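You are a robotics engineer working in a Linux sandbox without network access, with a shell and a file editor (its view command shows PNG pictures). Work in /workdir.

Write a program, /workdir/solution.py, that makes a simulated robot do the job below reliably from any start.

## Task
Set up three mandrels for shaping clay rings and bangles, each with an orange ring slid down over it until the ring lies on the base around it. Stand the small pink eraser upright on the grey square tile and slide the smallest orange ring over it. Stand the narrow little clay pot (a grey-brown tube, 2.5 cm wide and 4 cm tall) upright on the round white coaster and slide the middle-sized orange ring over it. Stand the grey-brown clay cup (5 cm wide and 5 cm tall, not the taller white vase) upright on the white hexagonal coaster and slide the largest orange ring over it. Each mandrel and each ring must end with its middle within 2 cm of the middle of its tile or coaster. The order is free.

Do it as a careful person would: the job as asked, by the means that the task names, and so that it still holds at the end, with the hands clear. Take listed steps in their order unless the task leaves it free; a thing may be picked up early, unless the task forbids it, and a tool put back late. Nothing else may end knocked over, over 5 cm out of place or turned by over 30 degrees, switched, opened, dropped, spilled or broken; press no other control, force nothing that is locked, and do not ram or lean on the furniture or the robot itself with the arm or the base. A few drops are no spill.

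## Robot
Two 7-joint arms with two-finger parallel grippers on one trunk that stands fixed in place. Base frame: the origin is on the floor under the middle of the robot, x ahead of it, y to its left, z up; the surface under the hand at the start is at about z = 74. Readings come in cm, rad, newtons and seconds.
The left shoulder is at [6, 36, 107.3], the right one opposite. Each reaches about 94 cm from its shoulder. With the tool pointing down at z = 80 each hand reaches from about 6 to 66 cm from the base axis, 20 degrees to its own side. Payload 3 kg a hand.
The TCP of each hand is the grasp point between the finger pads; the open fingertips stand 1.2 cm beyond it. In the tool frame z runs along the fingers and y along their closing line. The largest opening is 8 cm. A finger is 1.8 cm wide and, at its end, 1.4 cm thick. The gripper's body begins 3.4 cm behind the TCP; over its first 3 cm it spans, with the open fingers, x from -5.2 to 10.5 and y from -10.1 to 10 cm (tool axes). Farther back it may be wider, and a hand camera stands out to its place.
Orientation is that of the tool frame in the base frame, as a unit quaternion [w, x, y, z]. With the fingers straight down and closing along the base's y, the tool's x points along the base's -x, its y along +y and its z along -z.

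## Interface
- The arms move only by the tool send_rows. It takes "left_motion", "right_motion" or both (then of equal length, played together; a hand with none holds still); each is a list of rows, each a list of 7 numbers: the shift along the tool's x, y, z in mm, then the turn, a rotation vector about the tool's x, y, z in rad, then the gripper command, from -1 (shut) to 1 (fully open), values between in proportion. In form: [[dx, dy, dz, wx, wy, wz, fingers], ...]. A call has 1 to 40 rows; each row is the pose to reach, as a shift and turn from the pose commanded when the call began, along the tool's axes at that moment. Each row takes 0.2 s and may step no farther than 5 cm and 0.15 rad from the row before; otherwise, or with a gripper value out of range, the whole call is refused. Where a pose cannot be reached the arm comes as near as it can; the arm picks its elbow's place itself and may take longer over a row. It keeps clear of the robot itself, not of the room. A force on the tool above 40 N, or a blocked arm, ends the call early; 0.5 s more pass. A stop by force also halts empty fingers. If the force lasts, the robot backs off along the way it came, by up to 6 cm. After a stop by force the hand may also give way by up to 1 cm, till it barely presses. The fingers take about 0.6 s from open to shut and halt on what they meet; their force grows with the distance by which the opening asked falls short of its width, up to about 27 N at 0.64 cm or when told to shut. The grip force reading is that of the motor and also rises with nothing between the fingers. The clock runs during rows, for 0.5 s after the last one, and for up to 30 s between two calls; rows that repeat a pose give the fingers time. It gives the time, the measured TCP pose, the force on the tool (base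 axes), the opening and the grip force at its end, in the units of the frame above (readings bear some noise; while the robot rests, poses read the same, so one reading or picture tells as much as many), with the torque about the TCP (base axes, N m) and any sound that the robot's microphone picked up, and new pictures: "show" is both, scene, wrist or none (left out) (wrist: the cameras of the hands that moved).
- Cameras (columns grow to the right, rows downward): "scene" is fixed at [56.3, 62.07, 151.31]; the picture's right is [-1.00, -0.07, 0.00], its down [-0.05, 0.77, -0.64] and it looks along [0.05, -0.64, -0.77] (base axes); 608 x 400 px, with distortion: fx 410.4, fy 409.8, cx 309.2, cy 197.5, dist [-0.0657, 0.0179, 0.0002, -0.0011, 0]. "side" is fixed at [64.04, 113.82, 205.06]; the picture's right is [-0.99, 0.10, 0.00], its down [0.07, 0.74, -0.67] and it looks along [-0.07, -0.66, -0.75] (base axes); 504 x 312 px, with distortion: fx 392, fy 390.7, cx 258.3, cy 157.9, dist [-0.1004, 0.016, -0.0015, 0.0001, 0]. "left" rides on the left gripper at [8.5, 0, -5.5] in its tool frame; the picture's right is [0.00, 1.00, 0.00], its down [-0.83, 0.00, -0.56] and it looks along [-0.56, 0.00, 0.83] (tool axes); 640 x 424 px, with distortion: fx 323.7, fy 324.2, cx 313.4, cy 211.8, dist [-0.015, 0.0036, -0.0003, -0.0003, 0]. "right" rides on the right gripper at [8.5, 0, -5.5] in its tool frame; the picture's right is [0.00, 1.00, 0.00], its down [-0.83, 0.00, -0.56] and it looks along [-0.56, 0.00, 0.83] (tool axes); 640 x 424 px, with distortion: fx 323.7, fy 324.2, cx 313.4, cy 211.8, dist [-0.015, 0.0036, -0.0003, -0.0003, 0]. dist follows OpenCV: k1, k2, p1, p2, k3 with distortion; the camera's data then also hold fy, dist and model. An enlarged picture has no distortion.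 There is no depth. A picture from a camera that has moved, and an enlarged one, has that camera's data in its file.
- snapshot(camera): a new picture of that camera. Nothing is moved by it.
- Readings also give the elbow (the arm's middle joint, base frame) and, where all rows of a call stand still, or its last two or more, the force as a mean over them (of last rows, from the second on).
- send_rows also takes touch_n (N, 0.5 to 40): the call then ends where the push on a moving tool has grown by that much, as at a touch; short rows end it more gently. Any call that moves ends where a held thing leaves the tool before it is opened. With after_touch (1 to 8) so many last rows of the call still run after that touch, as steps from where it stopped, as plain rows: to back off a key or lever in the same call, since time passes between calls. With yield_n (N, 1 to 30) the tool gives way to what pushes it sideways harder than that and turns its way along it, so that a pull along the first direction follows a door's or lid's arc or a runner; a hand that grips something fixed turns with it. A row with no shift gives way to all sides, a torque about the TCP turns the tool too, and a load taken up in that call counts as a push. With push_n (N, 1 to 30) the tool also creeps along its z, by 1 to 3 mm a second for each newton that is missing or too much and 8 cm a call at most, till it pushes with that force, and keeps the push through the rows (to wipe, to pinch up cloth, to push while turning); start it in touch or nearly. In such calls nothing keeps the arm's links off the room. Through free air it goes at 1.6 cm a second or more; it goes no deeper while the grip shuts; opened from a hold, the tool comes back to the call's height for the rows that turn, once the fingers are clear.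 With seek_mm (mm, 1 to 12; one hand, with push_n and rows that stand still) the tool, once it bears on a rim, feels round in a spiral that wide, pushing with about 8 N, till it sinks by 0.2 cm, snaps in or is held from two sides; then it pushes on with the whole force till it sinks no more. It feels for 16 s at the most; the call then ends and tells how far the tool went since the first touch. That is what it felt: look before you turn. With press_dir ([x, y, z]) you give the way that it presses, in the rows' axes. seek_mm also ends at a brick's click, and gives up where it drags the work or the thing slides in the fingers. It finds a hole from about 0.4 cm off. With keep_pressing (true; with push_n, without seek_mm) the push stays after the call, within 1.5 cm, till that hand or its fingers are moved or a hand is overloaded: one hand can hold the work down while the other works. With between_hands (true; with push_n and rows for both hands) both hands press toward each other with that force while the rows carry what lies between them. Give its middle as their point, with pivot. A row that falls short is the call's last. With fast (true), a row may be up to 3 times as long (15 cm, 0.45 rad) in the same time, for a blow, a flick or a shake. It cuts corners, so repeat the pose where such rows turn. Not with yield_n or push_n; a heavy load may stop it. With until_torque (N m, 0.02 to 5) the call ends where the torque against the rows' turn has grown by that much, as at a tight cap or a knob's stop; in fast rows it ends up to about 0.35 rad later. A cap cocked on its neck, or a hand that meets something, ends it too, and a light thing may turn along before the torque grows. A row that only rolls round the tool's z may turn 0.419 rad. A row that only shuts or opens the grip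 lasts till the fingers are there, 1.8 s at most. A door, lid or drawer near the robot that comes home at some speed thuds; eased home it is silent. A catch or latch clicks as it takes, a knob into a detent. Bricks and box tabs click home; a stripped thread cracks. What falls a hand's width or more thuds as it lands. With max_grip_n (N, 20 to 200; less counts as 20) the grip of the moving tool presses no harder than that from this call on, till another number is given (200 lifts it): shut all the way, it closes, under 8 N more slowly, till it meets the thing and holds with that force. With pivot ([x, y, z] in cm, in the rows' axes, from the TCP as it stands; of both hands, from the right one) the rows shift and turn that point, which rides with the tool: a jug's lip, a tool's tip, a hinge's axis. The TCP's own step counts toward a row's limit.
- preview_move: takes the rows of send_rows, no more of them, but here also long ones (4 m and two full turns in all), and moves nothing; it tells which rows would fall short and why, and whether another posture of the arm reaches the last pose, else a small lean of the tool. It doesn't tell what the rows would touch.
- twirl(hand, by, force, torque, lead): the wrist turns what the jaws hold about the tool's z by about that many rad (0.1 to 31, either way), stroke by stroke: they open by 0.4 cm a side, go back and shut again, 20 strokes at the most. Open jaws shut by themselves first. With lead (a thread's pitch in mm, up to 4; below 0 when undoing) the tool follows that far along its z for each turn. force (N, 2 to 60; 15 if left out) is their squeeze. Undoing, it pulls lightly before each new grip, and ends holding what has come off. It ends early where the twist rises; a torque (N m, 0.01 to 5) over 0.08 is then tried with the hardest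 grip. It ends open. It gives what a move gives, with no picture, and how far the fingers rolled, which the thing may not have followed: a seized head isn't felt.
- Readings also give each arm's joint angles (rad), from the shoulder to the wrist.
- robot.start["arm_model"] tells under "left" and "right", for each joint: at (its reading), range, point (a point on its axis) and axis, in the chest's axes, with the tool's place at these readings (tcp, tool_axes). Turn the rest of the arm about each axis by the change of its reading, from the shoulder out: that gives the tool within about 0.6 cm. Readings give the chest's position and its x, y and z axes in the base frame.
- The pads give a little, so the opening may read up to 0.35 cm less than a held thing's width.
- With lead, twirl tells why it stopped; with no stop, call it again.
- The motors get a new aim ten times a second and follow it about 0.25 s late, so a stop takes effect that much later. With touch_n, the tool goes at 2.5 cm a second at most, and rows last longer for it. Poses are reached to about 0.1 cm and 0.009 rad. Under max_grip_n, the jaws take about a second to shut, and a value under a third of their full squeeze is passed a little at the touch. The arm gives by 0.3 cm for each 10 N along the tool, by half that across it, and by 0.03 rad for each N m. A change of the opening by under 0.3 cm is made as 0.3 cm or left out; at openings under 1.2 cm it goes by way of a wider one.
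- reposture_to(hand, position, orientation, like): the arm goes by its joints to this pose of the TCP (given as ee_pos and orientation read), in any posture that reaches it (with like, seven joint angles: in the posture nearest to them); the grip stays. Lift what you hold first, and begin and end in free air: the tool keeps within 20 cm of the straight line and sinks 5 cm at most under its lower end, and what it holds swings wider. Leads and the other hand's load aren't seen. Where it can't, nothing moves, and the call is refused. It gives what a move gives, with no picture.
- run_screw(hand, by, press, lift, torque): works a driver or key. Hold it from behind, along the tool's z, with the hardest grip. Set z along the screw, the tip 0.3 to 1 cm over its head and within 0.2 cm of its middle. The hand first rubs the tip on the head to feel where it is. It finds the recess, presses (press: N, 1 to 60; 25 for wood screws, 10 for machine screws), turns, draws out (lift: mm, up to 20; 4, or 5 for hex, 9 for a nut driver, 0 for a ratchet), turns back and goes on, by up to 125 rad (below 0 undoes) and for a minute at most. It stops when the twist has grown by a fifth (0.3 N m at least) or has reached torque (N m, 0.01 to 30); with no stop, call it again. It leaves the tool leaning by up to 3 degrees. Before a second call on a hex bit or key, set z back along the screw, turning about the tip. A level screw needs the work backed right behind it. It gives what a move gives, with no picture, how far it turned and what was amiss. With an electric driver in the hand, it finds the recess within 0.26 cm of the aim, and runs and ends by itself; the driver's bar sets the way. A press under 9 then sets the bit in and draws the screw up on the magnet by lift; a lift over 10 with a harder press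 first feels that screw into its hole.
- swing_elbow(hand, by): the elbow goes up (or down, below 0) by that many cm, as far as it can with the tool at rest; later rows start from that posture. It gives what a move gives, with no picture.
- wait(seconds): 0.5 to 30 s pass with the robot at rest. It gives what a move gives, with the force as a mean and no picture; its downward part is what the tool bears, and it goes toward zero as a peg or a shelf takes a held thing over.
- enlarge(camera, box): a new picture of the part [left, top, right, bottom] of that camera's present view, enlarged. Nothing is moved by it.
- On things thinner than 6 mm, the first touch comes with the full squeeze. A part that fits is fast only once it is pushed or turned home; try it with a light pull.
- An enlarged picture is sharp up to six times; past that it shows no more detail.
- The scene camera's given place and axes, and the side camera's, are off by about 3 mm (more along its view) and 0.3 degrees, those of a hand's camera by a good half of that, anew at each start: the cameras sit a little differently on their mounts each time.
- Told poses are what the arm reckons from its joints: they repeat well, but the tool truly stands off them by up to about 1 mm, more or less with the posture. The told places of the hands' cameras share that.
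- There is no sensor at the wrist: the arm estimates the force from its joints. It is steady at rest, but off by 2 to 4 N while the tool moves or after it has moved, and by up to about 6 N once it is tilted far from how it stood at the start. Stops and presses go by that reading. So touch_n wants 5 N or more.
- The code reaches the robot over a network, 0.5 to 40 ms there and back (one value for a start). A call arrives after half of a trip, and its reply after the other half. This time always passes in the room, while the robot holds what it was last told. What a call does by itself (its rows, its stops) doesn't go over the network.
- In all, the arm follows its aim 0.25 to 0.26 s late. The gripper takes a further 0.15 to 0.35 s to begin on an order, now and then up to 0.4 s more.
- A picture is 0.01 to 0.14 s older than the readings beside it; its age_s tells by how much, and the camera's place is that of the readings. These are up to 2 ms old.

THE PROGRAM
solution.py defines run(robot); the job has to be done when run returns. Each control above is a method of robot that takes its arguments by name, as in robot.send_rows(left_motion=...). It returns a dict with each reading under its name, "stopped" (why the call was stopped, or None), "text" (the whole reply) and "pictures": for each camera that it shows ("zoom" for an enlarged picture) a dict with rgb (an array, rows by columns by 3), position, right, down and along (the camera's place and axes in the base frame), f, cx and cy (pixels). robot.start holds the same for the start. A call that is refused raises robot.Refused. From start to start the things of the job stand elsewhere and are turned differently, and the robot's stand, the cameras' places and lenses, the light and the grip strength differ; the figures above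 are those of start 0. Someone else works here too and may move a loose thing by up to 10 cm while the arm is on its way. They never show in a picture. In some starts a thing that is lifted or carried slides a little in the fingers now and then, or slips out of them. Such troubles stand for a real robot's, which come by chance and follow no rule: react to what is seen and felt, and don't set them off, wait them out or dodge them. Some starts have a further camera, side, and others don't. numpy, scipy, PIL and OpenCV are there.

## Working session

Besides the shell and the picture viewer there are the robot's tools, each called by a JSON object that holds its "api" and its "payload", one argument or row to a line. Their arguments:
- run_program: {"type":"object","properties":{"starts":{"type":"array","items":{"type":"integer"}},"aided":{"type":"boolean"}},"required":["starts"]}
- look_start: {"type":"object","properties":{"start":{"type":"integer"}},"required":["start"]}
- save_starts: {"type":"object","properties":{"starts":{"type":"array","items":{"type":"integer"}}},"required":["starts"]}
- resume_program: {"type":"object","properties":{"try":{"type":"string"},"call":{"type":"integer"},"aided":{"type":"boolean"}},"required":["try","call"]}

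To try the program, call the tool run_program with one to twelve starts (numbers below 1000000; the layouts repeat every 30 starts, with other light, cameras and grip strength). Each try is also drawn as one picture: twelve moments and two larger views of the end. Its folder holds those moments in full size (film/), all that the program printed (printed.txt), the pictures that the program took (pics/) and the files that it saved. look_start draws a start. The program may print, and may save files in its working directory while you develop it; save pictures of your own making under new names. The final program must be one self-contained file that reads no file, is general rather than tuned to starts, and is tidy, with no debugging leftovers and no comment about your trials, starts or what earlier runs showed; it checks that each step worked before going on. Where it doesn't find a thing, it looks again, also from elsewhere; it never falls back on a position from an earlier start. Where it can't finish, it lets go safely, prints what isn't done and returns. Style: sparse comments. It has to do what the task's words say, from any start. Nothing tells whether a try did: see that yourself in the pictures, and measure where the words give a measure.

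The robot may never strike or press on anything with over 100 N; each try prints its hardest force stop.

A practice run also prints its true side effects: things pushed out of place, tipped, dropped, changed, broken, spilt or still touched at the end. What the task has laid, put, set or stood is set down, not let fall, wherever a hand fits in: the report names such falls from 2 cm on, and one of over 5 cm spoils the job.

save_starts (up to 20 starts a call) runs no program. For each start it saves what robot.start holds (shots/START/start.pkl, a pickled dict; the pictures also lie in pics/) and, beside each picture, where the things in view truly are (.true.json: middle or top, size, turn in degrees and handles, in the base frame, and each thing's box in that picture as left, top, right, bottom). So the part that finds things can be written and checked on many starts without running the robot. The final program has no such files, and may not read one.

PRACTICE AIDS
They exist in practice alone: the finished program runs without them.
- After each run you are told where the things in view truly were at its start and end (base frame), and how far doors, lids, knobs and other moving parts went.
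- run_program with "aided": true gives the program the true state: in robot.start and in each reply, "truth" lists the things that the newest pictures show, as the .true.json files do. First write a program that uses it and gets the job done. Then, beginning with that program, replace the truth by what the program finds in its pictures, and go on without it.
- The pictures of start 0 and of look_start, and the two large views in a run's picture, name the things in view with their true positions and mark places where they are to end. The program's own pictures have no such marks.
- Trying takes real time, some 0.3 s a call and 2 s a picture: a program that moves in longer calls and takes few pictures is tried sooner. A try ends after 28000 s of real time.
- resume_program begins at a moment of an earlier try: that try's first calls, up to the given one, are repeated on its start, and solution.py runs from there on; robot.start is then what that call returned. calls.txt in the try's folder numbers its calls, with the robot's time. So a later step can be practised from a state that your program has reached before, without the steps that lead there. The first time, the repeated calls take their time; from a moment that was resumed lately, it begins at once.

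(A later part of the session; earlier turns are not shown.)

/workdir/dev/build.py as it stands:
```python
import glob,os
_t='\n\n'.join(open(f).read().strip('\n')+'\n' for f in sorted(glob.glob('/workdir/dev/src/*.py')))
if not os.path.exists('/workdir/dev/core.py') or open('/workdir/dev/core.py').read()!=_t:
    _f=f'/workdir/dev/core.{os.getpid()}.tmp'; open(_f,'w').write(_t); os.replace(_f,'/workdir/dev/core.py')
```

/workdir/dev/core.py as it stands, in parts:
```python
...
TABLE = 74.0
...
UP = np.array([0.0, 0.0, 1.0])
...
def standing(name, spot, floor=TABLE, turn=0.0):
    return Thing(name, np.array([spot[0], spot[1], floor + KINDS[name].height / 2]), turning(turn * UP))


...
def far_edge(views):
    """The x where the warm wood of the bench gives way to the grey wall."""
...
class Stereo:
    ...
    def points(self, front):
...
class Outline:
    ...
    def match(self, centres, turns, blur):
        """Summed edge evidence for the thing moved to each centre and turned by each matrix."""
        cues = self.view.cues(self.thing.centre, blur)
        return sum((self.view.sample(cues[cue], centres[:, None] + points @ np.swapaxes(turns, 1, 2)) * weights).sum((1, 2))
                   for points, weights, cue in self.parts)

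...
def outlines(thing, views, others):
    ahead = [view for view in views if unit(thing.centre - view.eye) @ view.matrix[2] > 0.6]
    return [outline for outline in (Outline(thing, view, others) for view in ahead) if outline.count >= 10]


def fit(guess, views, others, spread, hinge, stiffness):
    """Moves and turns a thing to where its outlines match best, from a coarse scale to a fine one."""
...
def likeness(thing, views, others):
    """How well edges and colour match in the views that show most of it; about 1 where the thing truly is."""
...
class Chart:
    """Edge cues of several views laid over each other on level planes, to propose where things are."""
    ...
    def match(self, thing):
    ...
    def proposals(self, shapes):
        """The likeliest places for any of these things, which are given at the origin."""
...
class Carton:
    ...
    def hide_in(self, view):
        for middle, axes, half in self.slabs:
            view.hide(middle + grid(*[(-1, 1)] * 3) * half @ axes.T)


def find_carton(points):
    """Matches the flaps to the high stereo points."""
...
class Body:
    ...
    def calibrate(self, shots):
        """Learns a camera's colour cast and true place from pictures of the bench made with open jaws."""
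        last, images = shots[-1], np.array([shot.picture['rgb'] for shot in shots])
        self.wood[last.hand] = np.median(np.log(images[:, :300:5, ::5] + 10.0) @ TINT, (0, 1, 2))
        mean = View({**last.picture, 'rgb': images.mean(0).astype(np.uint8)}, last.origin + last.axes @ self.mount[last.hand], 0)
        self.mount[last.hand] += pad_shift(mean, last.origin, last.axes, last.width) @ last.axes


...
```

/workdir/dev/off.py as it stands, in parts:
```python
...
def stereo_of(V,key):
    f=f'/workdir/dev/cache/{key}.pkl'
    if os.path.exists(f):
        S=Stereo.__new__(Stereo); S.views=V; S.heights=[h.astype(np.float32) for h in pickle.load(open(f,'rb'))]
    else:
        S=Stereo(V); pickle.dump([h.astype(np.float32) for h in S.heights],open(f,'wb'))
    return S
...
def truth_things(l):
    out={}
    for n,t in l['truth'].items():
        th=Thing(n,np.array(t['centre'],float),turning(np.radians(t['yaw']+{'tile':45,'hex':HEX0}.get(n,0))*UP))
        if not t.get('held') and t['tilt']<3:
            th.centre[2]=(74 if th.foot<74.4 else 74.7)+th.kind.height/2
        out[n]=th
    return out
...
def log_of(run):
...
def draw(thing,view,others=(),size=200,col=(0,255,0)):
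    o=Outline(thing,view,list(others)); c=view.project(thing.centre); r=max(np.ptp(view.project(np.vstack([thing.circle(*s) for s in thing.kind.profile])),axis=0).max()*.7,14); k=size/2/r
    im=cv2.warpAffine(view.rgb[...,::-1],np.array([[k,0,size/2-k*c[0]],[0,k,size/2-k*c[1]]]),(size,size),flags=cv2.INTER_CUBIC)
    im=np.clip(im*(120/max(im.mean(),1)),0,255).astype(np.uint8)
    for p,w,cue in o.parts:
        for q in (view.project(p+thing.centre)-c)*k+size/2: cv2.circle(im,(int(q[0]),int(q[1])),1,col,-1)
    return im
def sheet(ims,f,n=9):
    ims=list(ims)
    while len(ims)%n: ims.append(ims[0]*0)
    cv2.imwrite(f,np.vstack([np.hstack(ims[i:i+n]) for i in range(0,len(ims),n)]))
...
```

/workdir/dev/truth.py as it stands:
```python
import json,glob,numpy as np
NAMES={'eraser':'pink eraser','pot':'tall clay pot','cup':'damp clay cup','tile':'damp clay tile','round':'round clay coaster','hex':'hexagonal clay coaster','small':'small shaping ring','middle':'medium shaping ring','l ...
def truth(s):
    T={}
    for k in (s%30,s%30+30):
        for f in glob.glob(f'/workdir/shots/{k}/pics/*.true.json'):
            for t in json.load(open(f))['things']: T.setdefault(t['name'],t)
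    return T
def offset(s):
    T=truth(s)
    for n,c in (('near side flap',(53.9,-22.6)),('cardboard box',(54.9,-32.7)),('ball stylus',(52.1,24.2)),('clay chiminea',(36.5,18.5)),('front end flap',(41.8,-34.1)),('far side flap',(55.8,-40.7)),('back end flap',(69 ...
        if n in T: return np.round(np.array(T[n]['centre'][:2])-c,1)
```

```bash
cd /workdir && cat dev/src/e_plan.py
```

```text
@dataclass
class Route:
    """The way out from a grasp or a set-down: low, lifted, moved aside, and high enough to look."""
    hand: str
    poses: np.ndarray
    cost: float

    def moved(self, shift):
        return replace(self, poses=shifted(self.poses, shift))


@dataclass
class Goal:
    """Where a thing is to go: round a mandrel, off the middle of a base, or to a spot on the bench."""
    base: str = None
    mandrel: str = None
    spot: np.ndarray = field(default_factory=lambda: np.zeros(2))

    def point(self, things):
        if not self.base:
            return np.append(self.spot, TABLE)
        return np.append(things[self.mandrel or self.base].centre[:2] + self.spot, things[self.base].top)


def opening(thing):
    return min(2 * thing.kind.radius + 1.7, 8.0)


def grip_point(thing):
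    if abs(thing.axis[2]) < 0.5:
        return thing.centre + thing.axis * (thing.kind.height / 2 - 1.1)
    return thing.centre + UP * (thing.rise - thing.kind.grip_depth)


def held(name, tilt):
    """An upright thing in the tool frame, as it is gripped at this tilt."""
    thing, axes = standing(name, (0, 0)), tool_axes(np.array([0, 0, 0, 0, tilt], float))
    return thing.relative(grip_point(thing) - axes @ PAD, axes)


def cheapest(routes):
    return min(routes, key=lambda route: route.cost)


class Planner:
    TILTS = (-34, -30, -24, -17, -9, 0, 12, 24, 34)
    STEEP_TILTS = (-38, -31, -25, 0, 44, 50, 56)

    def __init__(self, room, body, things, failed):
        self.room, self.body, self.things, self.failed = room, body, things, failed

    def clear_of(self, *left_out):
        self.room.furnish(thing for name, thing in self.things.items() if name not in left_out)

    @staticmethod
    def yaws(hand):
        return -SIDE[hand] * np.arange(-90.0, 225, 10)

    def distrust(self, hand, poses):
        """A cost for poses like those at which something went wrong."""
        return sum(15 * np.exp(-(((poses - pose) / [4, 4, 6, 30, 20]) ** 2).sum(-1)) for other, pose in self.failed if other == hand)

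    def routes(self, hand, lows, load, lift, look):
        """The safest route for each low pose, with the load given in the tool frame."""
        away = camera_side(lows[:, 3]) * np.where(lows[:, 4:] > 0, -1, 1)
        aside = np.array([0.0, 3, 5.5])[:, None, None]
        shifts = [0 * aside * UP, (0 * aside + lift) * UP, lift * UP + aside * (away + 0.35 * UP), (lift + look) * UP + aside * away]
        low, lifted, moved, high = (shifted(lows, shift) for shift in shifts)
        samples = np.concatenate([between(low, lifted, 2 + int(lift)), between(lifted, moved, 4)[..., 1:, :],
                                  between(moved, shifted(moved, 12 * UP), 7)[..., 1:, :]], -2)
        costs = 0.2 * aside[..., 0] + 0.6 * (lows[:, 4] / 20) ** 2
        for spheres, weight, scale in ((fingers(opening(load), load), 12, 0.3), (HAND_SHAPE[hand], 20, 0.45)):
            gaps = self.room.gap(to_base(samples, spheres[:, :3])) - spheres[:, 3]
            costs = costs + weight * np.exp(np.minimum(-gaps.min((-1, -2)) / scale, 6)) + (gaps < 0).sum((-1, -2))
        spheres = np.vstack([fingers(opening(load)), HAND_SHAPE[hand]])
        over_table = (to_base(lows, spheres[:, :3])[..., 2] - spheres[:, 3]).min(-1) - TABLE
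        costs = costs + 10 * np.exp(np.minimum(-over_table / 0.15, 5))
        best = costs.argmin(0), np.arange(len(lows))
        poses = np.stack([low[best], lifted[best], moved[best], high[best]], 1)
        paths = np.concatenate([between(self.body.pose(hand), poses[:, 3], 24), poses[:, [3, 3, 2, 1, 0, 0]]], 1)
        strain, wrists = self.body.arms[hand].follow(self.body.joints(hand), paths)
        gaps = self.room.gap(wrists[:, -5:]).min((1, 2)) - WRIST_RADIUS
        across = np.maximum(-SIDE[hand] * lows[:, 1] - 8, 0)
        costs = costs[best] + strain[:, -5:].max(1) + 30 * np.exp(-gaps / 0.7) + (across / 8) ** 2
        costs += abs(lows[:, 3] + 40 * SIDE[hand]) / 300 + self.distrust(hand, lows)
        return [Route(hand, *pair) for pair in zip(poses, costs)]

    def grasps(self, hand, thing):
        self.clear_of(thing.name)
        yaws, tilts = self.yaws(hand), self.TILTS if thing.upright else self.STEEP_TILTS
        if abs(thing.axis[2]) < 0.5:
            yaws = np.degrees(np.arctan2(thing.axis[1], thing.axis[0])) + np.arange(-360, 361, 180)
            yaws = yaws[abs(yaws + 65 * SIDE[hand]) < 165]
        routes = []
        for tilt in tilts:
            lows = grid([0], [0], [0], yaws, [tilt])
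            lows = shifted(lows, grip_point(thing) - tool_axes(lows) @ PAD)
            spheres = fingers(opening(thing))
            lowest = (to_base(lows[0], spheres[:, :3])[:, 2] - spheres[:, 3]).min()
            lows[:, 2] += max(thing.foot + 0.3 - lowest, 0)
            load = thing.relative(lows[0, :3], tool_axes(lows[0]))
            routes.append(cheapest(self.routes(hand, lows, load, 1.0, 6.0)))
        return routes

    def low_poses(self, load, goal, yaws, tilt):
        """Poses that set the load down at the goal, and how far it must fall for the hand to miss the mandrel."""
        lows = grid([0], [0], [0], yaws, [tilt])
        axes = tool_axes(lows)
        lows = shifted(lows, goal.point(self.things) + load.carried(0, axes[0]).rise * UP - axes @ load.centre)
        fall, spheres = 0.0, to_base(lows[0], LEFT_HAND[:, :3])
        while goal.mandrel and (self.things[goal.mandrel].distance(spheres + fall * UP) - LEFT_HAND[:, 3]).min() < 0.3:
            fall += 0.1
        return shifted(lows, fall * UP), fall

    def set_downs(self, hand, load, goal, tilt):
        self.clear_of(load.name, goal.base, goal.mandrel)
        lows, fall = self.low_poses(load, goal, self.yaws(hand), tilt)
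        lift, look = (KINDS[goal.mandrel].height + 0.6 - fall, 3.0) if goal.mandrel else (1.0, 3.5)
        lean = abs(tilt - upright_tilt(load.axis))
        extra = 2 * fall ** 2 + (lean / (3 if goal.mandrel else 6)) ** 2
        return [replace(route, cost=route.cost + extra) for route in self.routes(hand, lows, load, lift, look)]

    def best_set_down(self, hand, load, goal):
        exact = upright_tilt(load.axis)
        tilts = np.unique(np.clip(exact + np.array([-8, -4, 0, 4, 8]), -42, 62))
        return cheapest(route for tilt in tilts for route in self.set_downs(hand, load, goal, tilt))

    def transfer(self, thing, goal):
        """The grasp from which the thing is brought to the goal most safely, and the cost of both ends."""
        best = None, np.inf
        for hand in HANDS:
            for grasp in sorted(self.grasps(hand, thing), key=lambda route: route.cost):
                if grasp.cost < best[1]:
                    load = thing.relative(grasp.poses[0, :3], tool_axes(grasp.poses[0]))
                    tilt = np.clip(upright_tilt(load.axis), -38, 58)
                    cost = grasp.cost + cheapest(self.set_downs(hand, load, goal, tilt)).cost
                    if cost < best[1]:
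                        best = grasp, cost
        return best

    def mandrel_goal(self, base, mandrel, ring):
        """Off the middle of the base where that leaves the hand more room to bring the ring."""
        slack = {'tile': 1.2, 'round': 1.0, 'hex': 0.4}[base]
        goals, costs = [], []
        for spot in np.vstack([[0, 0], slack * camera_side(np.arange(0.0, 360, 45))[:, :2]]):
            goals.append(Goal(base, spot=spot))
            point = goals[-1].point(self.things)
            after = Planner(self.room, self.body, {**self.things, mandrel: standing(mandrel, point, point[2])}, self.failed)
            costs.append(min(cheapest(after.set_downs(hand, held(ring, tilt), Goal(base, mandrel), tilt)).cost
                             for hand in HANDS for tilt in (-30, -17, 0, 24)) + spot @ spot)
            if costs[0] < 2.5:
                break
        return goals[np.argmin(costs)]

    def free_spot(self, name):
        """A bare, roomy place on the bench that both hands reach."""
        self.clear_of(name)
        spots = self.room.cells[:, :, 2]
        space = np.minimum(self.room.field[:, :, 2], ndimage.distance_transform_edt(self.room.flat) * self.room.CELL + 1.5)
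        worth = (np.minimum(space - KINDS[name].radius, 3) + 0.3 * np.minimum(self.room.field[:, :, 16], 14)
                 - np.linalg.norm(spots[..., :2] - [min(self.room.edge - 22, 52), 0], axis=-1) ** 2 / 200)
        return Goal(spot=spots.reshape(-1, 3)[worth.argmax(), :2])

    def outlook(self, hands, spot, offset, load):
        """The hand and the pose from which a camera best looks down on a spot."""
        self.room.furnish([])
        options = []
        for hand in hands:
            poses = shifted(grid((0, -6), [0], TABLE + np.array([11, 16, 23]), self.yaws(hand)[::3], (0, 22)), np.append(spot[:2] + offset, 0))
            spheres = np.vstack([fingers(8.0, load), HAND_SHAPE[hand]])
            strain, wrists = self.body.arms[hand].follow(self.body.joints(hand), between(self.body.pose(hand), poses, 24))
            gaps = np.minimum((self.room.gap(to_base(poses, spheres[:, :3])) - spheres[:, 3]).min(1),
                              self.room.gap(wrists[:, -1]).min(1) - WRIST_RADIUS)
            eyes = to_base(poses, self.body.mount[hand][None])[:, 0]
            sight = self.room.gap(between(np.append(spot[:2], TABLE + 3), eyes, 30)).min(1)
            slant = np.linalg.norm(eyes[:, :2] - spot[:2] - offset, axis=1) / (eyes[:, 2] - TABLE)
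            costs = (np.exp(np.minimum(5 - 2 * gaps, 8)) + 10 * np.exp(-sight) + strain[:, -1] + 3 * slant + 0.3 * poses[:, 2]
                     + abs(poses - self.body.pose(hand)) @ [0.05, 0.05, 0, 0.015, 0] + self.distrust(hand, poses)
                     + (max(-SIDE[hand] * spot[1] - 8, 0) / 8) ** 2)
            options.append((costs.min(), hand, poses[costs.argmin()]))
        return min(options, key=lambda option: option[0])[1:]

    def way(self, hand, goal, width, load):
        """A path from where the hand is, round or over all that is in the way, and low when it carries."""
        self.clear_of()
        start = self.body.pose(hand)
        turns = grid(self.room.edge - np.array([8, 16, 26, 36]), range(-30, 41, 10), (0, 0.5, 1))
        vias = start + np.append(turns[:, 2], 0.5)[:, None] * (goal - start)
        vias[:-1, :2] = turns[:, :2]
        paths = np.concatenate([between(start, vias, 24), between(vias, goal, 24)[:, 1:]], 1)
        spheres = np.vstack([fingers(width, load), HAND_SHAPE[hand]])
        wrists = self.body.arms[hand].follow(self.body.joints(hand), paths)[1]
        points = np.concatenate([to_base(paths, spheres[:, :3]), wrists], 2)
        radii = np.append(spheres[:, 3], [WRIST_RADIUS] * 2)
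        back = np.maximum(radii + 1 - self.room.to_wall(points), 0).max(-1)
        paths[..., 0] -= back
        points[..., 0] -= back[..., None]
        short = np.full(back.shape, -np.inf)
        for radius in np.unique(radii):
            some = points[:, :, radii == radius]
            floor = np.maximum(self.room.floor(radius + 1.5), TABLE + radius + 2.4)
            short = np.maximum(short, (floor[self.room.index(some)[:2]] - some[..., 2]).max(-1))
        need = paths[..., 2] + (short if load else np.maximum(short + 1.5, 0))
        need[:, [0, -1]] = np.maximum(need[:, [0, -1]], [start[2], goal[2]])
        steps = np.linalg.norm(np.diff(paths, axis=1, prepend=paths[:, :1]) * [1, 1, 0, 0.15, 0.2], axis=-1)
        along = steps.cumsum(1)
        paths[..., 2] = (need[:, None] - 0.8 * np.maximum(abs(along[:, None] - along[..., None]) - 2, 0)).max(-1)
        strain = self.body.arms[hand].follow(self.body.joints(hand), paths)[0]
        costs = (steps * (1 + (paths[..., 2] - TABLE) * (0.3 if load else 0.02))).sum(1) + 3 * strain.mean(1) + strain.max(1)
        path = paths[(costs + abs(np.diff(paths[..., 2])).sum(1)).argmin()]
        return np.vstack([shifted(start, (path[0, 2] - start[2]) * UP), path, shifted(goal, (path[-1, 2] - goal[2]) * UP), goal])
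```

```bash
cd /workdir && cat dev/src/f_job.py; cat dev/harness.py
```

```text
class Job:
    MAX_TURNS, MAX_SURVEYS = 45, 5
    EASY, TOO_RISKY = 14.0, 120.0

    def __init__(self, robot):
        self.body = Body(robot)
        self.things, self.fixtures, self.failed = {}, [], []
        self.planner, self.surveys, self.looks_left = None, 0, 2
        self.hand, self.load, self.route, self.exit = HANDS[0], None, None, None
        self.spot, self.attempts, self.checked = None, 0, set()
        self.edge = far_edge([self.body.view(self.body.shoot(hand, robot.start['pictures'][hand])) for hand in HANDS])

    # Moving

    @staticmethod
    def rest(hand):
        return np.array([36, 66 * SIDE[hand], TABLE + 36, 0.0, 0.0])

    def glide(self, hand, goal):
        path = self.planner.way(hand, goal, max(self.body.width(hand), self.body.asked[hand]), self.load)
        if not self.body.move({hand: path}, 2.2 if self.load else 3.5):
            raise Trouble('the hand was stopped on its way', self.body.pose(hand))

    def park(self, hands):
        for hand in hands:
            if np.linalg.norm(self.body.pose(hand) - self.rest(hand)) > 5:
                self.glide(hand, self.rest(hand))

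    def travel(self, hand, goal):
        self.park(other for other in HANDS if other != hand)
        self.hand = hand
        self.glide(hand, goal)

    def creep(self, poses):
        return self.body.move({self.hand: poses}, 1.0, touch_n=9)

    def descend(self, route, last):
        """Goes down the route as far as this pose of it."""
        self.exit = route.poses
        if not self.creep(route.poses[last:3][::-1]):
            raise Trouble('the hand met something on its way down', route.poses[0])

    def back_out(self):
        """Leaves a grasp or a set-down the way the hand came in."""
        poses, self.exit = self.exit, None
        if poses is not None:
            here = self.body.pose(self.hand)
            passed = np.linalg.norm(poses[:, :3] - here[:3], axis=1).argmin()
            ahead = poses[passed + (poses[passed, 2] < here[2] + 0.1):]
            if len(ahead) and not self.body.move({self.hand: ahead}, 1.5):
                raise Trouble('the hand was stopped on its way up', here)

    # Looking

    def sweep(self):
        """Three rows of pictures from high over the bench, the last with the hands turned round."""
        rows = ((29, 0, 34, ((33, -9), (20, -21), (6, -33))), (18, 0, 26, ((9, -28), (23, -15), (36, -3))),
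                (14, 180, 34, ((31, -8), (17, -19), (4, -31))))
        shots, shift = [], -4 * (self.surveys % 2)
        self.body.asked = dict.fromkeys(HANDS, 8.0)
        for back, turn, tilt, stops in rows:
            if turn:
                self.body.move({hand: [[self.edge - 18, y, TABLE + 30, -SIDE[hand] * yaw, 0] for yaw in (0, turn)]
                                for hand, y in zip(HANDS, (30, -15))}, 4.5)
            for stop in stops:
                self.body.move({hand: [[self.edge - back, y + shift, TABLE + 30, -SIDE[hand] * turn, tilt]]
                                for hand, y in zip(HANDS, stop)}, 4.5)
                shots += [self.body.shoot(hand) for hand in HANDS]
        self.body.move({hand: [[48, 30 * SIDE[hand], TABLE + 32, -SIDE[hand] * turn / 2, 0], self.rest(hand)] for hand in HANDS}, 4.5)
        return shots

    def survey(self):
        """Maps the whole bench and finds the things on it."""
        if self.planner:
            self.park(HANDS)
        shots = self.sweep()
        for hand in HANDS:
            self.body.calibrate([shot for shot in shots if shot.hand == hand])
        views = [self.body.view(shot) for shot in shots]
        stereo = Stereo(views)
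        points = stereo.points(self.edge - BENCH_DEPTH)
        carton = find_carton(points)
        self.fixtures = [carton] if carton else []
        for carton, view in itertools.product(self.fixtures, views):
            carton.hide_in(view)
        self.review(KINDS, Chart(views, (self.edge - 23, 0), (24, 60)))
        self.planner = Planner(Room(self.edge, stereo, points, carton, self.things.values()), self.body, self.things, self.failed)
        self.surveys += 1

    def others(self, name):
        return [thing for thing in self.things.values() if thing.name != name] + self.fixtures

    def missing(self):
        return [name for name in KINDS if name not in self.things and not (self.load and self.load.name == name)]

    def review(self, names, chart):
        for name in KINDS:
            if name in names:
                thing = find(name, chart, self.others(name), self.things.pop(name, None))
                if thing:
                    self.things[name] = thing

    def look(self):
        """A picture from the working hand, in which its load is measured anew."""
        view, tool = self.body.view(self.body.shoot(self.hand)), self.body.tool(self.hand)
        if self.load:
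            if not self.holds():
                raise Trouble(f'the {self.load.kind.label} is not in the fingers')
            self.load = measure_load(self.load, view, self.others(None), *tool)
            view.screens = [self.load.carried(*tool)]
        return view

    def look_down(self, spot, offsets):
        views = []
        for offset in offsets:
            hand, pose = self.planner.outlook([self.hand] if self.load or views else HANDS, spot, offset, self.load)
            if not self.load:
                self.body.asked[hand] = 8.0
            self.travel(hand, pose)
            views.append(self.look())
        return Chart(views, spot, 15)

    def look_round(self, spot):
        """Finds the things near a spot again, and those that are missing, from three places."""
        near = [name for name, thing in self.things.items() if np.linalg.norm(thing.centre[:2] - spot[:2]) < 6]
        self.review(near + self.missing(), self.look_down(spot, ((3, 0), (-3, 5), (-3, -5))))
        self.looks_left = 2

    def sight(self, name, views):
        """Confirms in the newest view that a thing is in its place; returns by how much that is corrected."""
        known = self.things[name]
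        seen = find(name, Chart(views[-1:], known.centre, 9), self.others(name), known)
        if seen is None or seen.apart(known) > 1.5 or seen.axis @ known.axis < 0.95:
            raise Trouble(f'the {known.kind.label} is not where it was', known.centre)
        if len(views) > 1 and seen.apart(known) < 0.7:
            seen = rested(fit(seen, views, self.others(name), [0.2, 0.2, 0.1, 0], UP, (0, 0, 1, 0)), self.others(name))
        self.things[name] = seen
        return seen.centre - known.centre

    # Handling

    def holds(self):
        return self.body.width(self.hand) > self.load.kind.radius

    def pick(self, name, route):
        hand, self.route = route.hand, route
        self.body.asked[hand] = opening(self.things[name])
        self.travel(hand, route.poses[3])
        route = route.moved(self.sight(name, [self.look()]))
        self.descend(route, 0)
        self.body.grip(hand, 0.0)
        thing = self.things[name]
        if abs(self.body.width(hand) - 2 * thing.kind.radius) > 0.6:
            self.body.grip(hand, opening(thing))
            raise Trouble(f'the fingers missed the {thing.kind.label}', thing.centre)
        self.load, self.attempts = self.things.pop(name).relative(*self.body.tool(hand)), 0
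        self.checked.clear()
        self.look()
        self.exit = route.poses[:3]
        self.back_out()

    def aim(self, route, goal, views):
        """The route again after a new look at the load and at what it goes on, and the fall left at its end."""
        lean = upright_tilt(self.load.axis)
        views.append(self.look())
        if goal.base:
            self.sight(goal.mandrel or goal.base, views)
        if abs(upright_tilt(self.load.axis) - lean) > 10:
            raise Trouble(f'the {self.load.kind.label} has turned in the fingers')
        lows, fall = self.planner.low_poses(self.load, goal, [route.poses[0, 3]], route.poses[0, 4])
        return route.moved((lows[0] - route.poses[0])[:3]), fall

    def put(self, goal, route):
        hand, name, views = self.hand, self.load.name, []
        self.route, self.attempts = route, self.attempts + 1
        self.travel(hand, route.poses[3])
        route, _ = self.aim(route, goal, views)
        self.descend(route, 1)
        route, fall = self.aim(route, goal, views)
        self.exit = route.poses
        self.body.move({hand: route.poses[1:2]})
        self.creep([shifted(route.poses[0], (0 if fall else -0.4) * UP)])
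        self.look()
        there, floor = self.load.carried(*self.body.tool(hand)), goal.point(self.things)[2]
        if there.foot > floor + fall + 0.6:
            raise Trouble(f'the {there.kind.label} did not go all the way down', there.centre)
        self.body.grip(hand, opening(there))
        self.things[name], self.load = standing(name, there.centre, floor), None
        self.back_out()
        self.sight(name, [self.look()])

    # Deciding

    def on_base(self, name, base):
        thing, base = self.things.get(name), self.things.get(base)
        return bool(thing and base) and thing.upright and thing.apart(base) < 1.85 and thing.foot > TABLE + 0.3

    def complete(self, base, mandrel, ring):
        return (self.on_base(mandrel, base) and self.on_base(ring, base)
                and self.things[ring].apart(self.things[mandrel]) < KINDS[ring].bore)

    def open_steps(self):
        missing = self.missing()
        for base, mandrel, ring in SETS:
            if base in missing or mandrel in missing or self.complete(base, mandrel, ring):
                continue
            stood = self.on_base(mandrel, base)
            strays = [name for name, thing in self.things.items() if name not in (*BASES, mandrel, stood and ring)
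                      and thing.apart(self.things[base]) < thing.kind.radius + KINDS[ring].radius]
            if strays:
                yield strays[0], self.planner.free_spot(strays[0])
            elif not stood:
                yield mandrel, self.planner.mandrel_goal(base, mandrel, ring)
            elif ring not in missing:
                yield ring, Goal(base, mandrel)

    def choose(self):
        """The first open step that is easy, else the least hard one; by way of a free spot if that is safer."""
        options = []
        for name, goal in self.open_steps():
            thing = self.things[name]
            grasp, cost = self.planner.transfer(thing, goal)
            spot = cost > self.EASY and goal.base and self.planner.free_spot(name)
            if spot and np.linalg.norm(spot.spot - thing.centre[:2]) > 3:
                first, first_cost = self.planner.transfer(thing, spot)
                total = first_cost + self.planner.transfer(standing(name, spot.spot), goal)[1] + 4
                if total < cost:
                    grasp, goal, cost = first, spot, total
            if cost < self.TOO_RISKY:
                options.append((cost, (name, grasp, goal)))
            if cost <= self.EASY:
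                break
        return min(options, key=lambda option: option[0])[1] if options else None

    def deliver(self, goal):
        """Sets the load down at its goal, or on a free spot if that cannot be done from this grasp."""
        route = goal and self.planner.best_set_down(self.hand, self.load, goal)
        if not route or route.cost > self.TOO_RISKY:
            goal = self.planner.free_spot(self.load.name)
            route = self.planner.best_set_down(self.hand, self.load, goal)
        self.put(goal, route)

    def inspect(self, names):
        """Looks down on a finished set once more."""
        spot = self.things[names[0]].centre
        self.review(names, self.look_down(spot, [(0, 0)]))
        if not self.complete(*names):
            raise Trouble(f'the {KINDS[names[0]].label} needs a closer look', spot)
        self.checked.add(names)

    def turn(self):
        """Does the next thing that is called for; False when nothing is."""
        self.route = None
        if self.load and not self.holds():
            self.spot, self.load = self.body.pose(self.hand), None
        self.back_out()
        if self.spot is not None:
            spot, self.spot = self.spot, None
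            self.look_round(spot)
        elif self.load:
            self.deliver(dict(self.open_steps()).get(self.load.name) if self.attempts < 3 else None)
        elif self.missing() and self.looks_left and self.surveys < self.MAX_SURVEYS:
            self.looks_left -= 1
            self.survey()
        elif step := self.choose():
            name, grasp, goal = step
            self.pick(name, grasp)
            self.deliver(goal)
        elif unchecked := [names for names in SETS if self.complete(*names) and names not in self.checked]:
            self.inspect(unchecked[0])
        else:
            return False
        return True

    def do(self):
        for _ in range(self.MAX_TURNS):
            try:
                if not self.turn():
                    break
            except Trouble as trouble:
                print(f'Trying again: {trouble}.')
                self.spot = trouble.spot
                if self.route:
                    self.failed.append((self.route.hand, self.route.poses[0]))
        self.leave()

    def leave(self):
        try:
            self.back_out()
            if self.load and self.holds():
                self.deliver(None)
            self.park(HANDS)
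        except Trouble as trouble:
            print(f'The hands may not be clear: {trouble}.')
        for base, mandrel, ring in SETS:
            if not self.complete(base, mandrel, ring):
                print(f'Not done: the {KINDS[mandrel].label} on the {KINDS[base].label} with the {KINDS[ring].label} round it.')


def run(robot):
    Job(robot).do()
import sys,os,re,pickle,time,traceback,importlib.util,numpy as np
sys.path.insert(0,'/workdir/dev')
from truth import NAMES,offset
class Rec:
    def __init__(s,robot):
        s.r=robot; s.start=robot.start; s.Refused=robot.Refused; s.st={k:v for k,v in robot.start.items() if k!='pictures'}; s.log=[]; s.T={}; s.n=0; s.f=open('log.txt','w'); s.tag='start'; s.job=None; s.flaps={}; s.moves=[]
        s.see(robot.start)
        for c,p in robot.start['pictures'].items():
            if c in('left','right'): s.log.append(dict(tag='start',cam=c,pic=p,st=dict(s.st),truth=dict(s.T)))
    def say(s,*a): print(f"[{s.n} {s.st['t']:.0f}s]",*a,file=s.f,flush=True)
    def see(s,rep):
        inv={v:k for k,v in NAMES.items()}; s.fresh=set()
        for t in rep.get('truth') or []:
            if 'flap' in t['name']:
                a=t['now']
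                old=s.flaps.get(t['name'])
                if old is not None and old!=a: s.say('FLAP',t['name'],old,a,s.tag,*[(h,s.st[h+'_ee_pos'],s.st[h+'_joint angles']) for h in('left','right') if abs(s.st[h+'_ee_pos'][1])<55])
                s.flaps[t['name']]=a
            if t['name'] in inv:
                n=inv[t['name']]; o=s.T.get(n); s.fresh.add(n)
                held=s.job and s.job.load and s.job.load.name==n
                if o and not held and np.linalg.norm(np.subtract(o['centre'],t['centre']))>.25 and not o.get('held'): s.say('TRUTH MOVED',n,o['centre'],'->',t['centre'],'tilt',t['tilt'],'yaw',o['yaw'],t['yaw'])
                s.T[n]=dict(t,held=bool(held))
    def __getattr__(s,name):
        f=getattr(s.r,name)
        def call(**kw):
            rep=f(**kw); s.n+=1
            s.st.update({k:v for k,v in rep.items() if k not in('pictures','truth','arm_model')})
            s.moves.append((s.n,name,s.tag,{k:v for k,v in s.st.items() if k.startswith(('left_','right_'))},kw))
            if name=='send_rows' and kw.get('show'): s.see(rep)
            if name=='snapshot':
                s.see(rep); c=kw['camera']; j=s.job
                s.log.append(dict(tag=s.tag,n=s.n,cam=c,pic=rep['pictures'][c],st={k:v for k,v in s.st.items() if k not in('arm_model','text','truth')},truth=dict(s.T),fresh=set(s.fresh),
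                    mount=j and j.body.mount[c].copy(),wood=j and j.body.wood[c],load=j and j.load and vars(j.load).copy(),things=j and {k:vars(v).copy() for k,v in j.things.items()}))
            extra=[l for l in rep.get('text','').split('\n') if ': [' not in l and not re.match(r'(t|left_\w+|right_\w+|truth|pictures?|stops so far):',l)] if name!='snapshot' else []
            if extra: s.say(name,s.tag,{k:v for k,v in kw.items() if 'motion' not in k},' | '.join(extra)[:260])
            return rep
        return call
def fmt(x):
    if isinstance(x,np.ndarray): return str(np.round(x,2).tolist())
    if isinstance(x,float): return f'{x:.2f}'
    if isinstance(x,(tuple,list)): return '('+', '.join(fmt(y) for y in x[:5])+')'
    n=type(x).__name__
    if n=='Thing': return f'{x.name}@{fmt(x.centre)}'+('' if x.axis[2]>.9999 else f' ax{fmt(x.axis)}')
    if n=='Route': return f'{x.hand} {fmt(x.poses[0])} aside {np.linalg.norm(x.poses[2,:2]-x.poses[0,:2]):.0f} cost {x.cost:.1f}'
    if n=='Goal': return f'goal({x.base},{x.mandrel},{fmt(x.spot)})'
    if n=='View': return 'view'
    return str(x)
def trace(rec,owner,name,tag=False,show=True):
    if not hasattr(owner,name): return
    f=getattr(owner,name)
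    def g(*a,**k):
        old=rec.tag; args=[x for x in a if type(x).__name__ not in('Job','Planner','Body')]
        if tag: rec.tag=name; rec.say('>',name,*map(fmt,args))
        try: r=f(*a,**k)
        finally: rec.tag=old
        if show and not tag: rec.say('  ',name,*map(fmt,args[:1]),'->',fmt(r))
        return r
    setattr(owner,name,g)
def go(robot,patch=None):
    spec=importlib.util.spec_from_file_location('core','/workdir/dev/core.py'); core=importlib.util.module_from_spec(spec); sys.modules['core']=core; spec.loader.exec_module(core)
    rec=Rec(robot); rec.seed=int(re.findall(r'start(\d+)',os.getcwd())[0])
    init=core.Job.__init__
    def init2(self,r): init(self,r); rec.job=self
    core.Job.__init__=init2
    core.print=lambda *a:(rec.say('PRINT',*a),print(*a))
    def err(th,fresh=True):
        t=rec.T.get(th.name)
        if not t: return ''
        return f" ERR {fmt(th.centre-t['centre'])} tilt {np.degrees(np.arccos(min(th.axis[2],1))):.0f}/{t['tilt']}"+('' if th.name in rec.fresh else ' stale')
    find=core.find
    def find2(name,chart,others,known=None):
        r=find(name,chart,others,known); rec.say('   find',name,len(chart.views),fmt(r),(f'like {core.likeness(r,chart.views,others):.2f}'+err(r)) if r else ('MISS '+(f'like {core.likeness(known,chart.views,others):.2f}'+err(known) if known else '')))
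        return r
    core.find=find2
    look=core.Job.look
    def look2(self):
        v=look(self)
        if self.load: rec.say('   load',fmt(self.load.centre),f'up {core.upright_tilt(self.load.axis):.0f} w {self.body.width(self.hand)} like {core.likeness(v.screens[0],[v],self.others(None)):.2f}',err(v.screens[0]))
        return v
    core.Job.look=look2
    if patch: patch(core,rec)
    for n in('survey','pick','put','look_round','inspect','leave'): trace(rec,core.Job,n,True)
    trace(rec,core.Planner,'outlook')
    try: core.run(rec); rec.say('END')
    except Exception as e: rec.say('CRASH',traceback.format_exc()); print('CRASH',repr(e))
    finally: pickle.dump(rec.log,open('log.pkl','wb')); pickle.dump(rec.moves,open('moves.pkl','wb'))
```

```bash
cd /workdir && cat dev/t_find.py dev/t_find2.py dev/off.py dev/lg.py dev/t_v.py dev/t_j.py dev/t_plan.py; ls runs | head -100
```

```text
from off import *
import core
lk=core.likeness; out=[]
for run in (RUNS+sorted(glob.glob('runs/014_*')))[int(sys.argv[1])::2]:
    L=calibrate(log_of(run)[:20]); V=[l['view'] for l in L[2:20]]; T=truth_things(L[19])
    edge=far_edge([l['view'] for l in L[:2]])
    S=stereo_of(V,'c'+run.split('/')[-1]); c=find_carton(S.points(edge-44)); [c.hide_in(v) for v in V]
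    C=Chart(V,(edge-23,0),(24,60)); F={}
    for n in KINDS:
        seen=[]
        def spy(t,v,o): r=lk(t,v,o); seen.append((t,r)); return r
        core.likeness=spy
        f=find(n,C,list(F.values())+[c])
        if f: F[n]=f
        good=[r for t,r in seen if t.apart(T[n])<.7 and t.upright]; ly=[r for t,r in seen if t.apart(T[n])<2 and not t.upright]; bad=[r for t,r in seen if t.apart(T[n])>2 and not any(k!=n and o.apart(t)<2.5 and k in F for k,o in T.items())]
        out.append((n,run,f.apart(T[n]) if f else 99,max(good,default=0),max(ly,default=0),max(bad,default=0)))
pickle.dump(out,open(f'dev/cache/find{sys.argv[1]}.pkl','wb'))
from off import *
D=sum([pickle.load(open(f'dev/cache/find{i}.pkl','rb')) for i in(0,1)],[])
for n in KINDS:
    x=np.array([d[2:] for d in D if d[0]==n]); print(n,'err',x[:,0].max().round(2),'true',np.percentile(x[:,1],[0,50]),'lying',x[:,2].max().round(2),'false',np.sort(x[:,3])[-3:],[d[1][-8:] for d in D if d[0]==n and d[2]>.4])
import sys,os,pickle,time; sys.path.insert(0,'/workdir/dev')
import build
from core import *
import core
from truth import truth,offset,NAMES
from base import quat
np.set_printoptions(precision=2,suppress=True,linewidth=200)
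def mkview(l):
    st=l['st'];h=l['cam']
    return View(l['pic'],l['pic']['position'],0).hide_fingers(np.array(st[h+'_ee_pos']),quat(st[h+'_orientation']),st[h+'_width'])
def true_things(s):
    T=truth(s); return {n:standing(n,T[N]['centre'],turn=np.radians(T[N]['yaw']+45*(n=='tile'))) for n,N in NAMES.items()}
def stereo_of(V,key):
    f=f'/workdir/dev/cache/{key}.pkl'
    if os.path.exists(f):
        S=Stereo.__new__(Stereo); S.views=V; S.heights=[h.astype(np.float32) for h in pickle.load(open(f,'rb'))]
    else:
        S=Stereo(V); pickle.dump([h.astype(np.float32) for h in S.heights],open(f,'wb'))
    return S
def show_room(R,things,s):
    solid=R.clutter==0
    H=np.where(solid.any(-1),(60-solid[...,::-1].argmax(-1))*.5,0)
    im=cv2.applyColorMap(np.clip(H*12+20,0,255).astype(np.uint8),cv2.COLORMAP_TURBO); im[H==0]=0; im[(H==0)&R.flat]=70
    im=cv2.resize(im,None,fx=3,fy=3,interpolation=cv2.INTER_NEAREST)
    px=lambda p:(int((p[1]-R.corner[1])*6+1),int((p[0]-R.corner[0])*6+1))
    for t in things.values(): cv2.circle(im,px(t.centre),int(t.kind.radius*6),(255,255,255),1)
    o=offset(s); a=np.array([.994,.11]);b=np.array([-.11,.994]);p=np.array([54.1,-26.1])+o
    cv2.polylines(im,[np.array([px(p+a*i*12+b*j*6.7) for i,j in((-1,0),(-1,1),(1,1),(1,0))])],True,(0,0,0),1)
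    cv2.putText(im,str(s),(5,20),0,.7,(255,255,255),2); return im
import glob
def truth_things(l):
    out={}
    for n,t in l['truth'].items():
        th=Thing(n,np.array(t['centre'],float),turning(np.radians(t['yaw']+{'tile':45,'hex':HEX0}.get(n,0))*UP))
        if not t.get('held') and t['tilt']<3:
            th.centre[2]=(74 if th.foot<74.4 else 74.7)+th.kind.height/2
        out[n]=th
    return out
HEX0=0
_logs={}
def log_of(run):
    L=pickle.load(open(run+'/log.pkl','rb'))
    for l in L:
        st=l['st']; h=l['cam']
        if h in HANDS:
            o,a=np.array(st[h+'_ee_pos']),quat(st[h+'_orientation']); l['tool']=(o,a)
            m=[k for k in L if k['cam']==h][0]; mo,ma=np.array(m['st'][h+'_ee_pos']),quat(m['st'][h+'_orientation'])
            l['view']=View(l['pic'],o+a@((m['pic']['position']-mo)@ma),0); l['view'].hide_fingers(o,a,st[h+'_width'])
    return [l for l in L if 'view' in l]
def draw(thing,view,others=(),size=200,col=(0,255,0)):
    o=Outline(thing,view,list(others)); c=view.project(thing.centre); r=max(np.ptp(view.project(np.vstack([thing.circle(*s) for s in thing.kind.profile])),axis=0).max()*.7,14); k=size/2/r
    im=cv2.warpAffine(view.rgb[...,::-1],np.array([[k,0,size/2-k*c[0]],[0,k,size/2-k*c[1]]]),(size,size),flags=cv2.INTER_CUBIC)
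    im=np.clip(im*(120/max(im.mean(),1)),0,255).astype(np.uint8)
    for p,w,cue in o.parts:
        for q in (view.project(p+thing.centre)-c)*k+size/2: cv2.circle(im,(int(q[0]),int(q[1])),1,col,-1)
    return im
def sheet(ims,f,n=9):
    ims=list(ims)
    while len(ims)%n: ims.append(ims[0]*0)
    cv2.imwrite(f,np.vstack([np.hstack(ims[i:i+n]) for i in range(0,len(ims),n)]))
import copy
def calibrate(L):
    for h in HANDS:
        S=[l for l in L[2:20] if l['cam']==h]; l=S[-1]
        m=copy.copy(l['view']); m.log=np.mean([k['view'].log for k in S],0); m.free=np.ones_like(m.free); m.cue_maps={}
        d=pad_shift(m,*l['tool'],np.mean([k['st'][h+'_width'] for k in S]))@l['tool'][1]
        wood=np.median(np.log([k['pic']['rgb'][:300:5,::5]+10. for k in S])@TINT,(0,1,2))
        for k in L:
            if k['cam']==h: k['view'].eye=k['view'].eye+k['tool'][1]@d; k['view'].wood=wood; k['d']=d
    return L
RUNS=sorted(glob.glob('/workdir/runs/009_start*')+glob.glob('/workdir/runs/010_start*'))
seed_of=lambda run:int(run.split('start')[-1])
def entry(run,n,L=None):
    L=L or pickle.load(open(run+'/log.pkl','rb'))
    l=[l for l in L if l.get('n',0)<=n][-1]; st=l['st']; h=l['cam']; o,a=np.array(st[h+'_ee_pos']),quat(st[h+'_orientation']); l['tool']=(o,a)
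    v=View(l['pic'],o+a@l['mount'],l['wood']); v.hide_fingers(o,a,st[h+'_width']); l['view']=v
    return l
def survey_views(run):
    L=pickle.load(open(run+'/log.pkl','rb')); S=L[2:20]
    for l in S:
        k=[k for k in L[20:] if k['cam']==l['cam'] and np.any(k['wood'])]
        if k: l['mount'],l['wood']=k[0]['mount'],k[0]['wood']
        else: l['wood']=np.median(np.log([k['pic']['rgb'][:300:5,::5]+10. for k in S if k['cam']==l['cam']])@TINT,(0,1,2))
    return [entry(run,l['n'],L)['view'] for l in S],truth_things(S[-1])
import sys,re
for f in sys.argv[1:]:
    print('==',f)
    for l in open(f+'/log.txt'):
        l=l.rstrip(); m=re.search(r'ERR \[(.*?)\] tilt (\d+)/([\d.]+)',l); k=re.search(r'like (-?[\d.]+)',l)
        if m and 'MISS' not in l:
            e=[float(x) for x in m[1].split(',')]
            if (max(map(abs,e))<.4 or 'stale' in l) and abs(float(m[2])-float(m[3]))<8 and float(k[1])>.6: continue
        if 'outlook' in l or 'inspect' in l and 'FLAP' not in l: continue
        print(re.sub(r'\s+',' ',l).replace(', ',',')[:190])
from off import *
ims=[]
for spec in sys.argv[1:]:
    run,n,name=spec.split(':'); run='runs/'+run; l=entry(run,int(n)); T=truth_things(l); oth=[t for k,t in T.items() if k!=name]
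    im=draw(T[name],l['view'],oth,400); o=Outline(T[name],l['view'],oth)
    cv2.putText(im,f"{spec} {likeness(T[name],[l['view']],oth):.2f} {np.median(o.tints(),0)}",(2,12),0,.42,(0,255,255),1); ims.append(im)
sheet(ims,'dev/m1.png',4)
from off import *
run,h=sys.argv[1:3]; M=pickle.load(open(run+'/moves.pkl','rb')); last=None
st=pickle.load(open('shots/0/start.pkl','rb')); print(np.array(st['arm_model'][h]['range']).T)
for n,name,tag,s,kw in M[:int(sys.argv[3])]:
    q=np.array(s[h+'_joint angles'])
    if last is None or abs(q-last).max()>.3:
        a=quat(s[h+'_orientation']); print(n,tag,np.round(s[h+'_ee_pos']),round(np.degrees(np.arctan2(-a[0,1],a[1,1]))),round(upright_tilt(a[2])),q,np.round(s[h+'_elbow'])); last=q
from off import *
import copy
from harness import fmt
class FakeBody:
    def __init__(s,seed):
        st=pickle.load(open(f'shots/{seed%30}/start.pkl','rb'))
        s.arms={h:Arm(st['arm_model'][h],np.array(st['chest position']),np.array(st['chest axes'])) for h in HANDS}
        s.q={h:np.array(st[h+'_joint angles']) for h in HANDS}; s.p={h:np.r_[st[h+'_ee_pos'],0,0] for h in HANDS}
    def pose(s,h): return s.p[h]
    def joints(s,h): return s.q[h]
def carton(s): return Carton(*(np.array([54.9,-32.7])+offset(s)),np.radians(6.1))
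def room_of(s,T):
    L=pickle.load(open(f'runs/006_start{s}/log.pkl','rb'))
    V=[mkview(l) for l in L if l['tag']=='top']; E=70+offset(s)[0]; S=stereo_of(V,s)
    return Room(E,S,S.points(E-BENCH_DEPTH),carton(s),T.values())
R0=room_of(30,true_things(30))
def moved_room(s):
    d=offset(s)-offset(30); R=copy.copy(R0); R.edge=R0.edge+d[0]; R.corner=R0.corner+np.r_[d,0]; R.cells=R0.cells+np.r_[d,0]; return R
def gaps(P,route,load):
    S=np.concatenate([between(a,b,6) for a,b in zip(route.poses,route.poses[1:])])
    return [round(float((P.room.gap(to_base(S,x[:,:3]))-x[:,3]).min()),1) for x in(fingers(opening(load),load),HAND_SHAPE[route.hand])]
if __name__=='__main__':
  for s in map(int,sys.argv[1:]):
    T=true_things(s); J=Job.__new__(Job); J.things=T; P=J.planner=Planner(moved_room(s),FakeBody(s),T); t=time.time(); order=[]
    for i in range(12):
        st=J.choose()
        if st is None: break
        c,n,g,goal=st; load=T[n].relative(g.poses[0,:3],tool_axes(g.poses[0])); d=P.best_set_down(g.hand,load,goal); a2=gaps(P,d,load); P.clear_of(n); a=gaps(P,g,load)
        k=lambda x:round(np.linalg.norm(x.poses[2,:2]-x.poses[0,:2])); order.append(n+g.hand[0].upper())
        if g.cost+d.cost>9 or not goal.base: print(f'{s:2} {n:7}{g.hand:6}tilt {g.poses[0,4]:4.0f} pick {g.cost:5.1f} yaw {g.poses[0,3]:5.0f} k{k(g)} {a} | put {d.cost:5.1f} yaw {d.poses[0,3]:5.0f} k{k(d)} {a2} {fmt(goal)}')
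        p=goal.point(T); T[n]=standing(n,p,p[2])
    if len(order)!=6 or order[0][0]!='e' or time.time()-t>15: print(s,order,f'{time.time()-t:.0f}s')
003_start2
004_start1
005_start0
005_start12
005_start13
005_start16
005_start25
005_start26
005_start29
005_start4
005_start5
005_start7
005_start8
005_start9
006_start30
006_start37
006_start38
006_start39
006_start42
006_start43
006_start55
006_start59
007_start1
007_start14
007_start2
007_start3
008_start1
009_start1
009_start12
009_start29
009_start4
010_start102
010_start112
010_start133
010_start67
010_start68
010_start71
010_start77
010_start85
011_start67
011_start68
011_start71
011_start85
012_start36
012_start6
012_start66
013_start68
013_start8
014_start31
014_start34
014_start35
014_start40
```

View /workdir/start0/pics/000_scene.png

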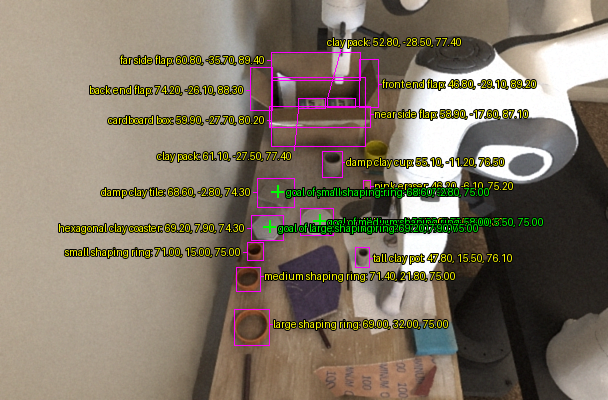

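```bash
cd /workdir && cat > dev/t_tile.py <<'E'
from off import *
import core
ims=[]
for run in sys.argv[1:]:
    run='runs/'+run
    L=calibrate(log_of(run)[:20]); V=[l['view'] for l in L[2:20]]; T=truth_things(L[19])
    edge=far_edge([l['view'] for l in L[:2]])
    S=stereo_of(V,'c'+run.split('/')[-1]); c=find_carton(S.points(edge-44)); [c.hide_in(v) for v in V]
    C=Chart(V,(edge-23,0),(24,60)); oth=[t for n,t in T.items() if n!='tile']+[c]
    print(run,'true',T['tile'].centre,likeness(T['tile'],V,oth),[ (o.count,round(float(o.match(T['tile'].centre[None],np.eye(3)[None],.04)[0]/o.count),2)) for o in outlines(T['tile'],V,oth)])
    shapes=[standing('tile',(0,0),TABLE,t) for t in np.arange(0,np.pi/2,.13)]
    for g in C.proposals(shapes):
        f=fit(g,V,oth,[.3,.3,.1,.06],UP,(.03,.03,1,.09))
        print(g.centre,round(likeness(g,V,oth),2),f.centre,round(likeness(f,V,oth),2))
    for o in sorted(outlines(T['tile'],V,oth),key=lambda o:-o.count)[:6]: ims.append(draw(T['tile'],o.view,oth,250))
sheet(ims,'dev/m1.png',6)
E
python3 dev/t_tile.py 010_start68 014_start40
```

```text
runs/010_start68 true [61.2  -2.4  74.35] 0.806527487027646 [(np.int64(54), 0.45), (np.int64(50), 0.48), (np.int64(96), 0.42), (np.int64(12), 0.01), (np.int64(70), 0.36), (np.int64(82), 0.39), (np.int64(44), 0.06), (np.int64(96), 0.41), (np.int64(96), 0.29), (np.int64(96), 0.26), (np.int64(96), 0.37), (np.int64(52), 0.23), (np.int64(96), 0.42)]
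[61.15 -2.1  74.35] 0.71 [61.17 -2.22 74.32] 1.03
[37.75 -1.2  74.35] 0.52 [37.69 -1.29 74.33] 0.54
[31.6  -9.6  74.35] -0.47 [31.59 -9.67 74.39] -0.47
[28.75 38.25 74.35] -0.35 [29.54 38.14 74.37] -0.39
[31.3  26.85 74.35] 0.37 [31.27 26.97 74.36] 0.39
[ 28.75 -39.3   74.35] 0.77 [ 28.76 -39.31  74.32] 0.77
[ 46.6  -39.15  74.35] 0.78 [ 46.65 -39.39  74.32] 0.7
[ 43.3  -39.15  74.35] 0.7 [ 43.41 -39.36  74.33] 0.7
runs/014_start40 true [ 57.1  -15.8   74.35] 0.8376599199935614 [(np.int64(96), 0.35), (np.int64(26), 0.48), (np.int64(66), 0.22), (np.int64(96), 0.28), (np.int64(38), 0.1), (np.int64(42), 0.33), (np.int64(96), 0.33), (np.int64(96), 0.28), (np.int64(96), 0.48), (np.int64(96), 0.47), (np.int64(62), 0.2), (np.int64(96), 0.47)]
[ 57.05 -15.75  74.35] 0.66 [ 57.02 -15.79  74.32] 0.89
[58.7  54.3  74.35] -0.54 [58.66 54.38 74.4 ] -0.48
[ 31.4  -19.8   74.35] -0.66 [ 31.42 -19.97  74.39] -0.67
[43.85 53.4  74.35] 0.51 [43.6  53.33 74.33] 0.58
[49.4  53.1  74.35] 0.5 [49.49 52.98 74.33] 0.64
[ 37.25 -11.25  74.35] 0.34 [ 37.13 -11.01  74.3 ] 0.43
[ 28.55 -49.2   74.35] 0.63 [ 28.53 -49.22  74.34] 0.64
[65.15 53.7  74.35] 0.55 [65.15 53.58 74.38] 0.43
```

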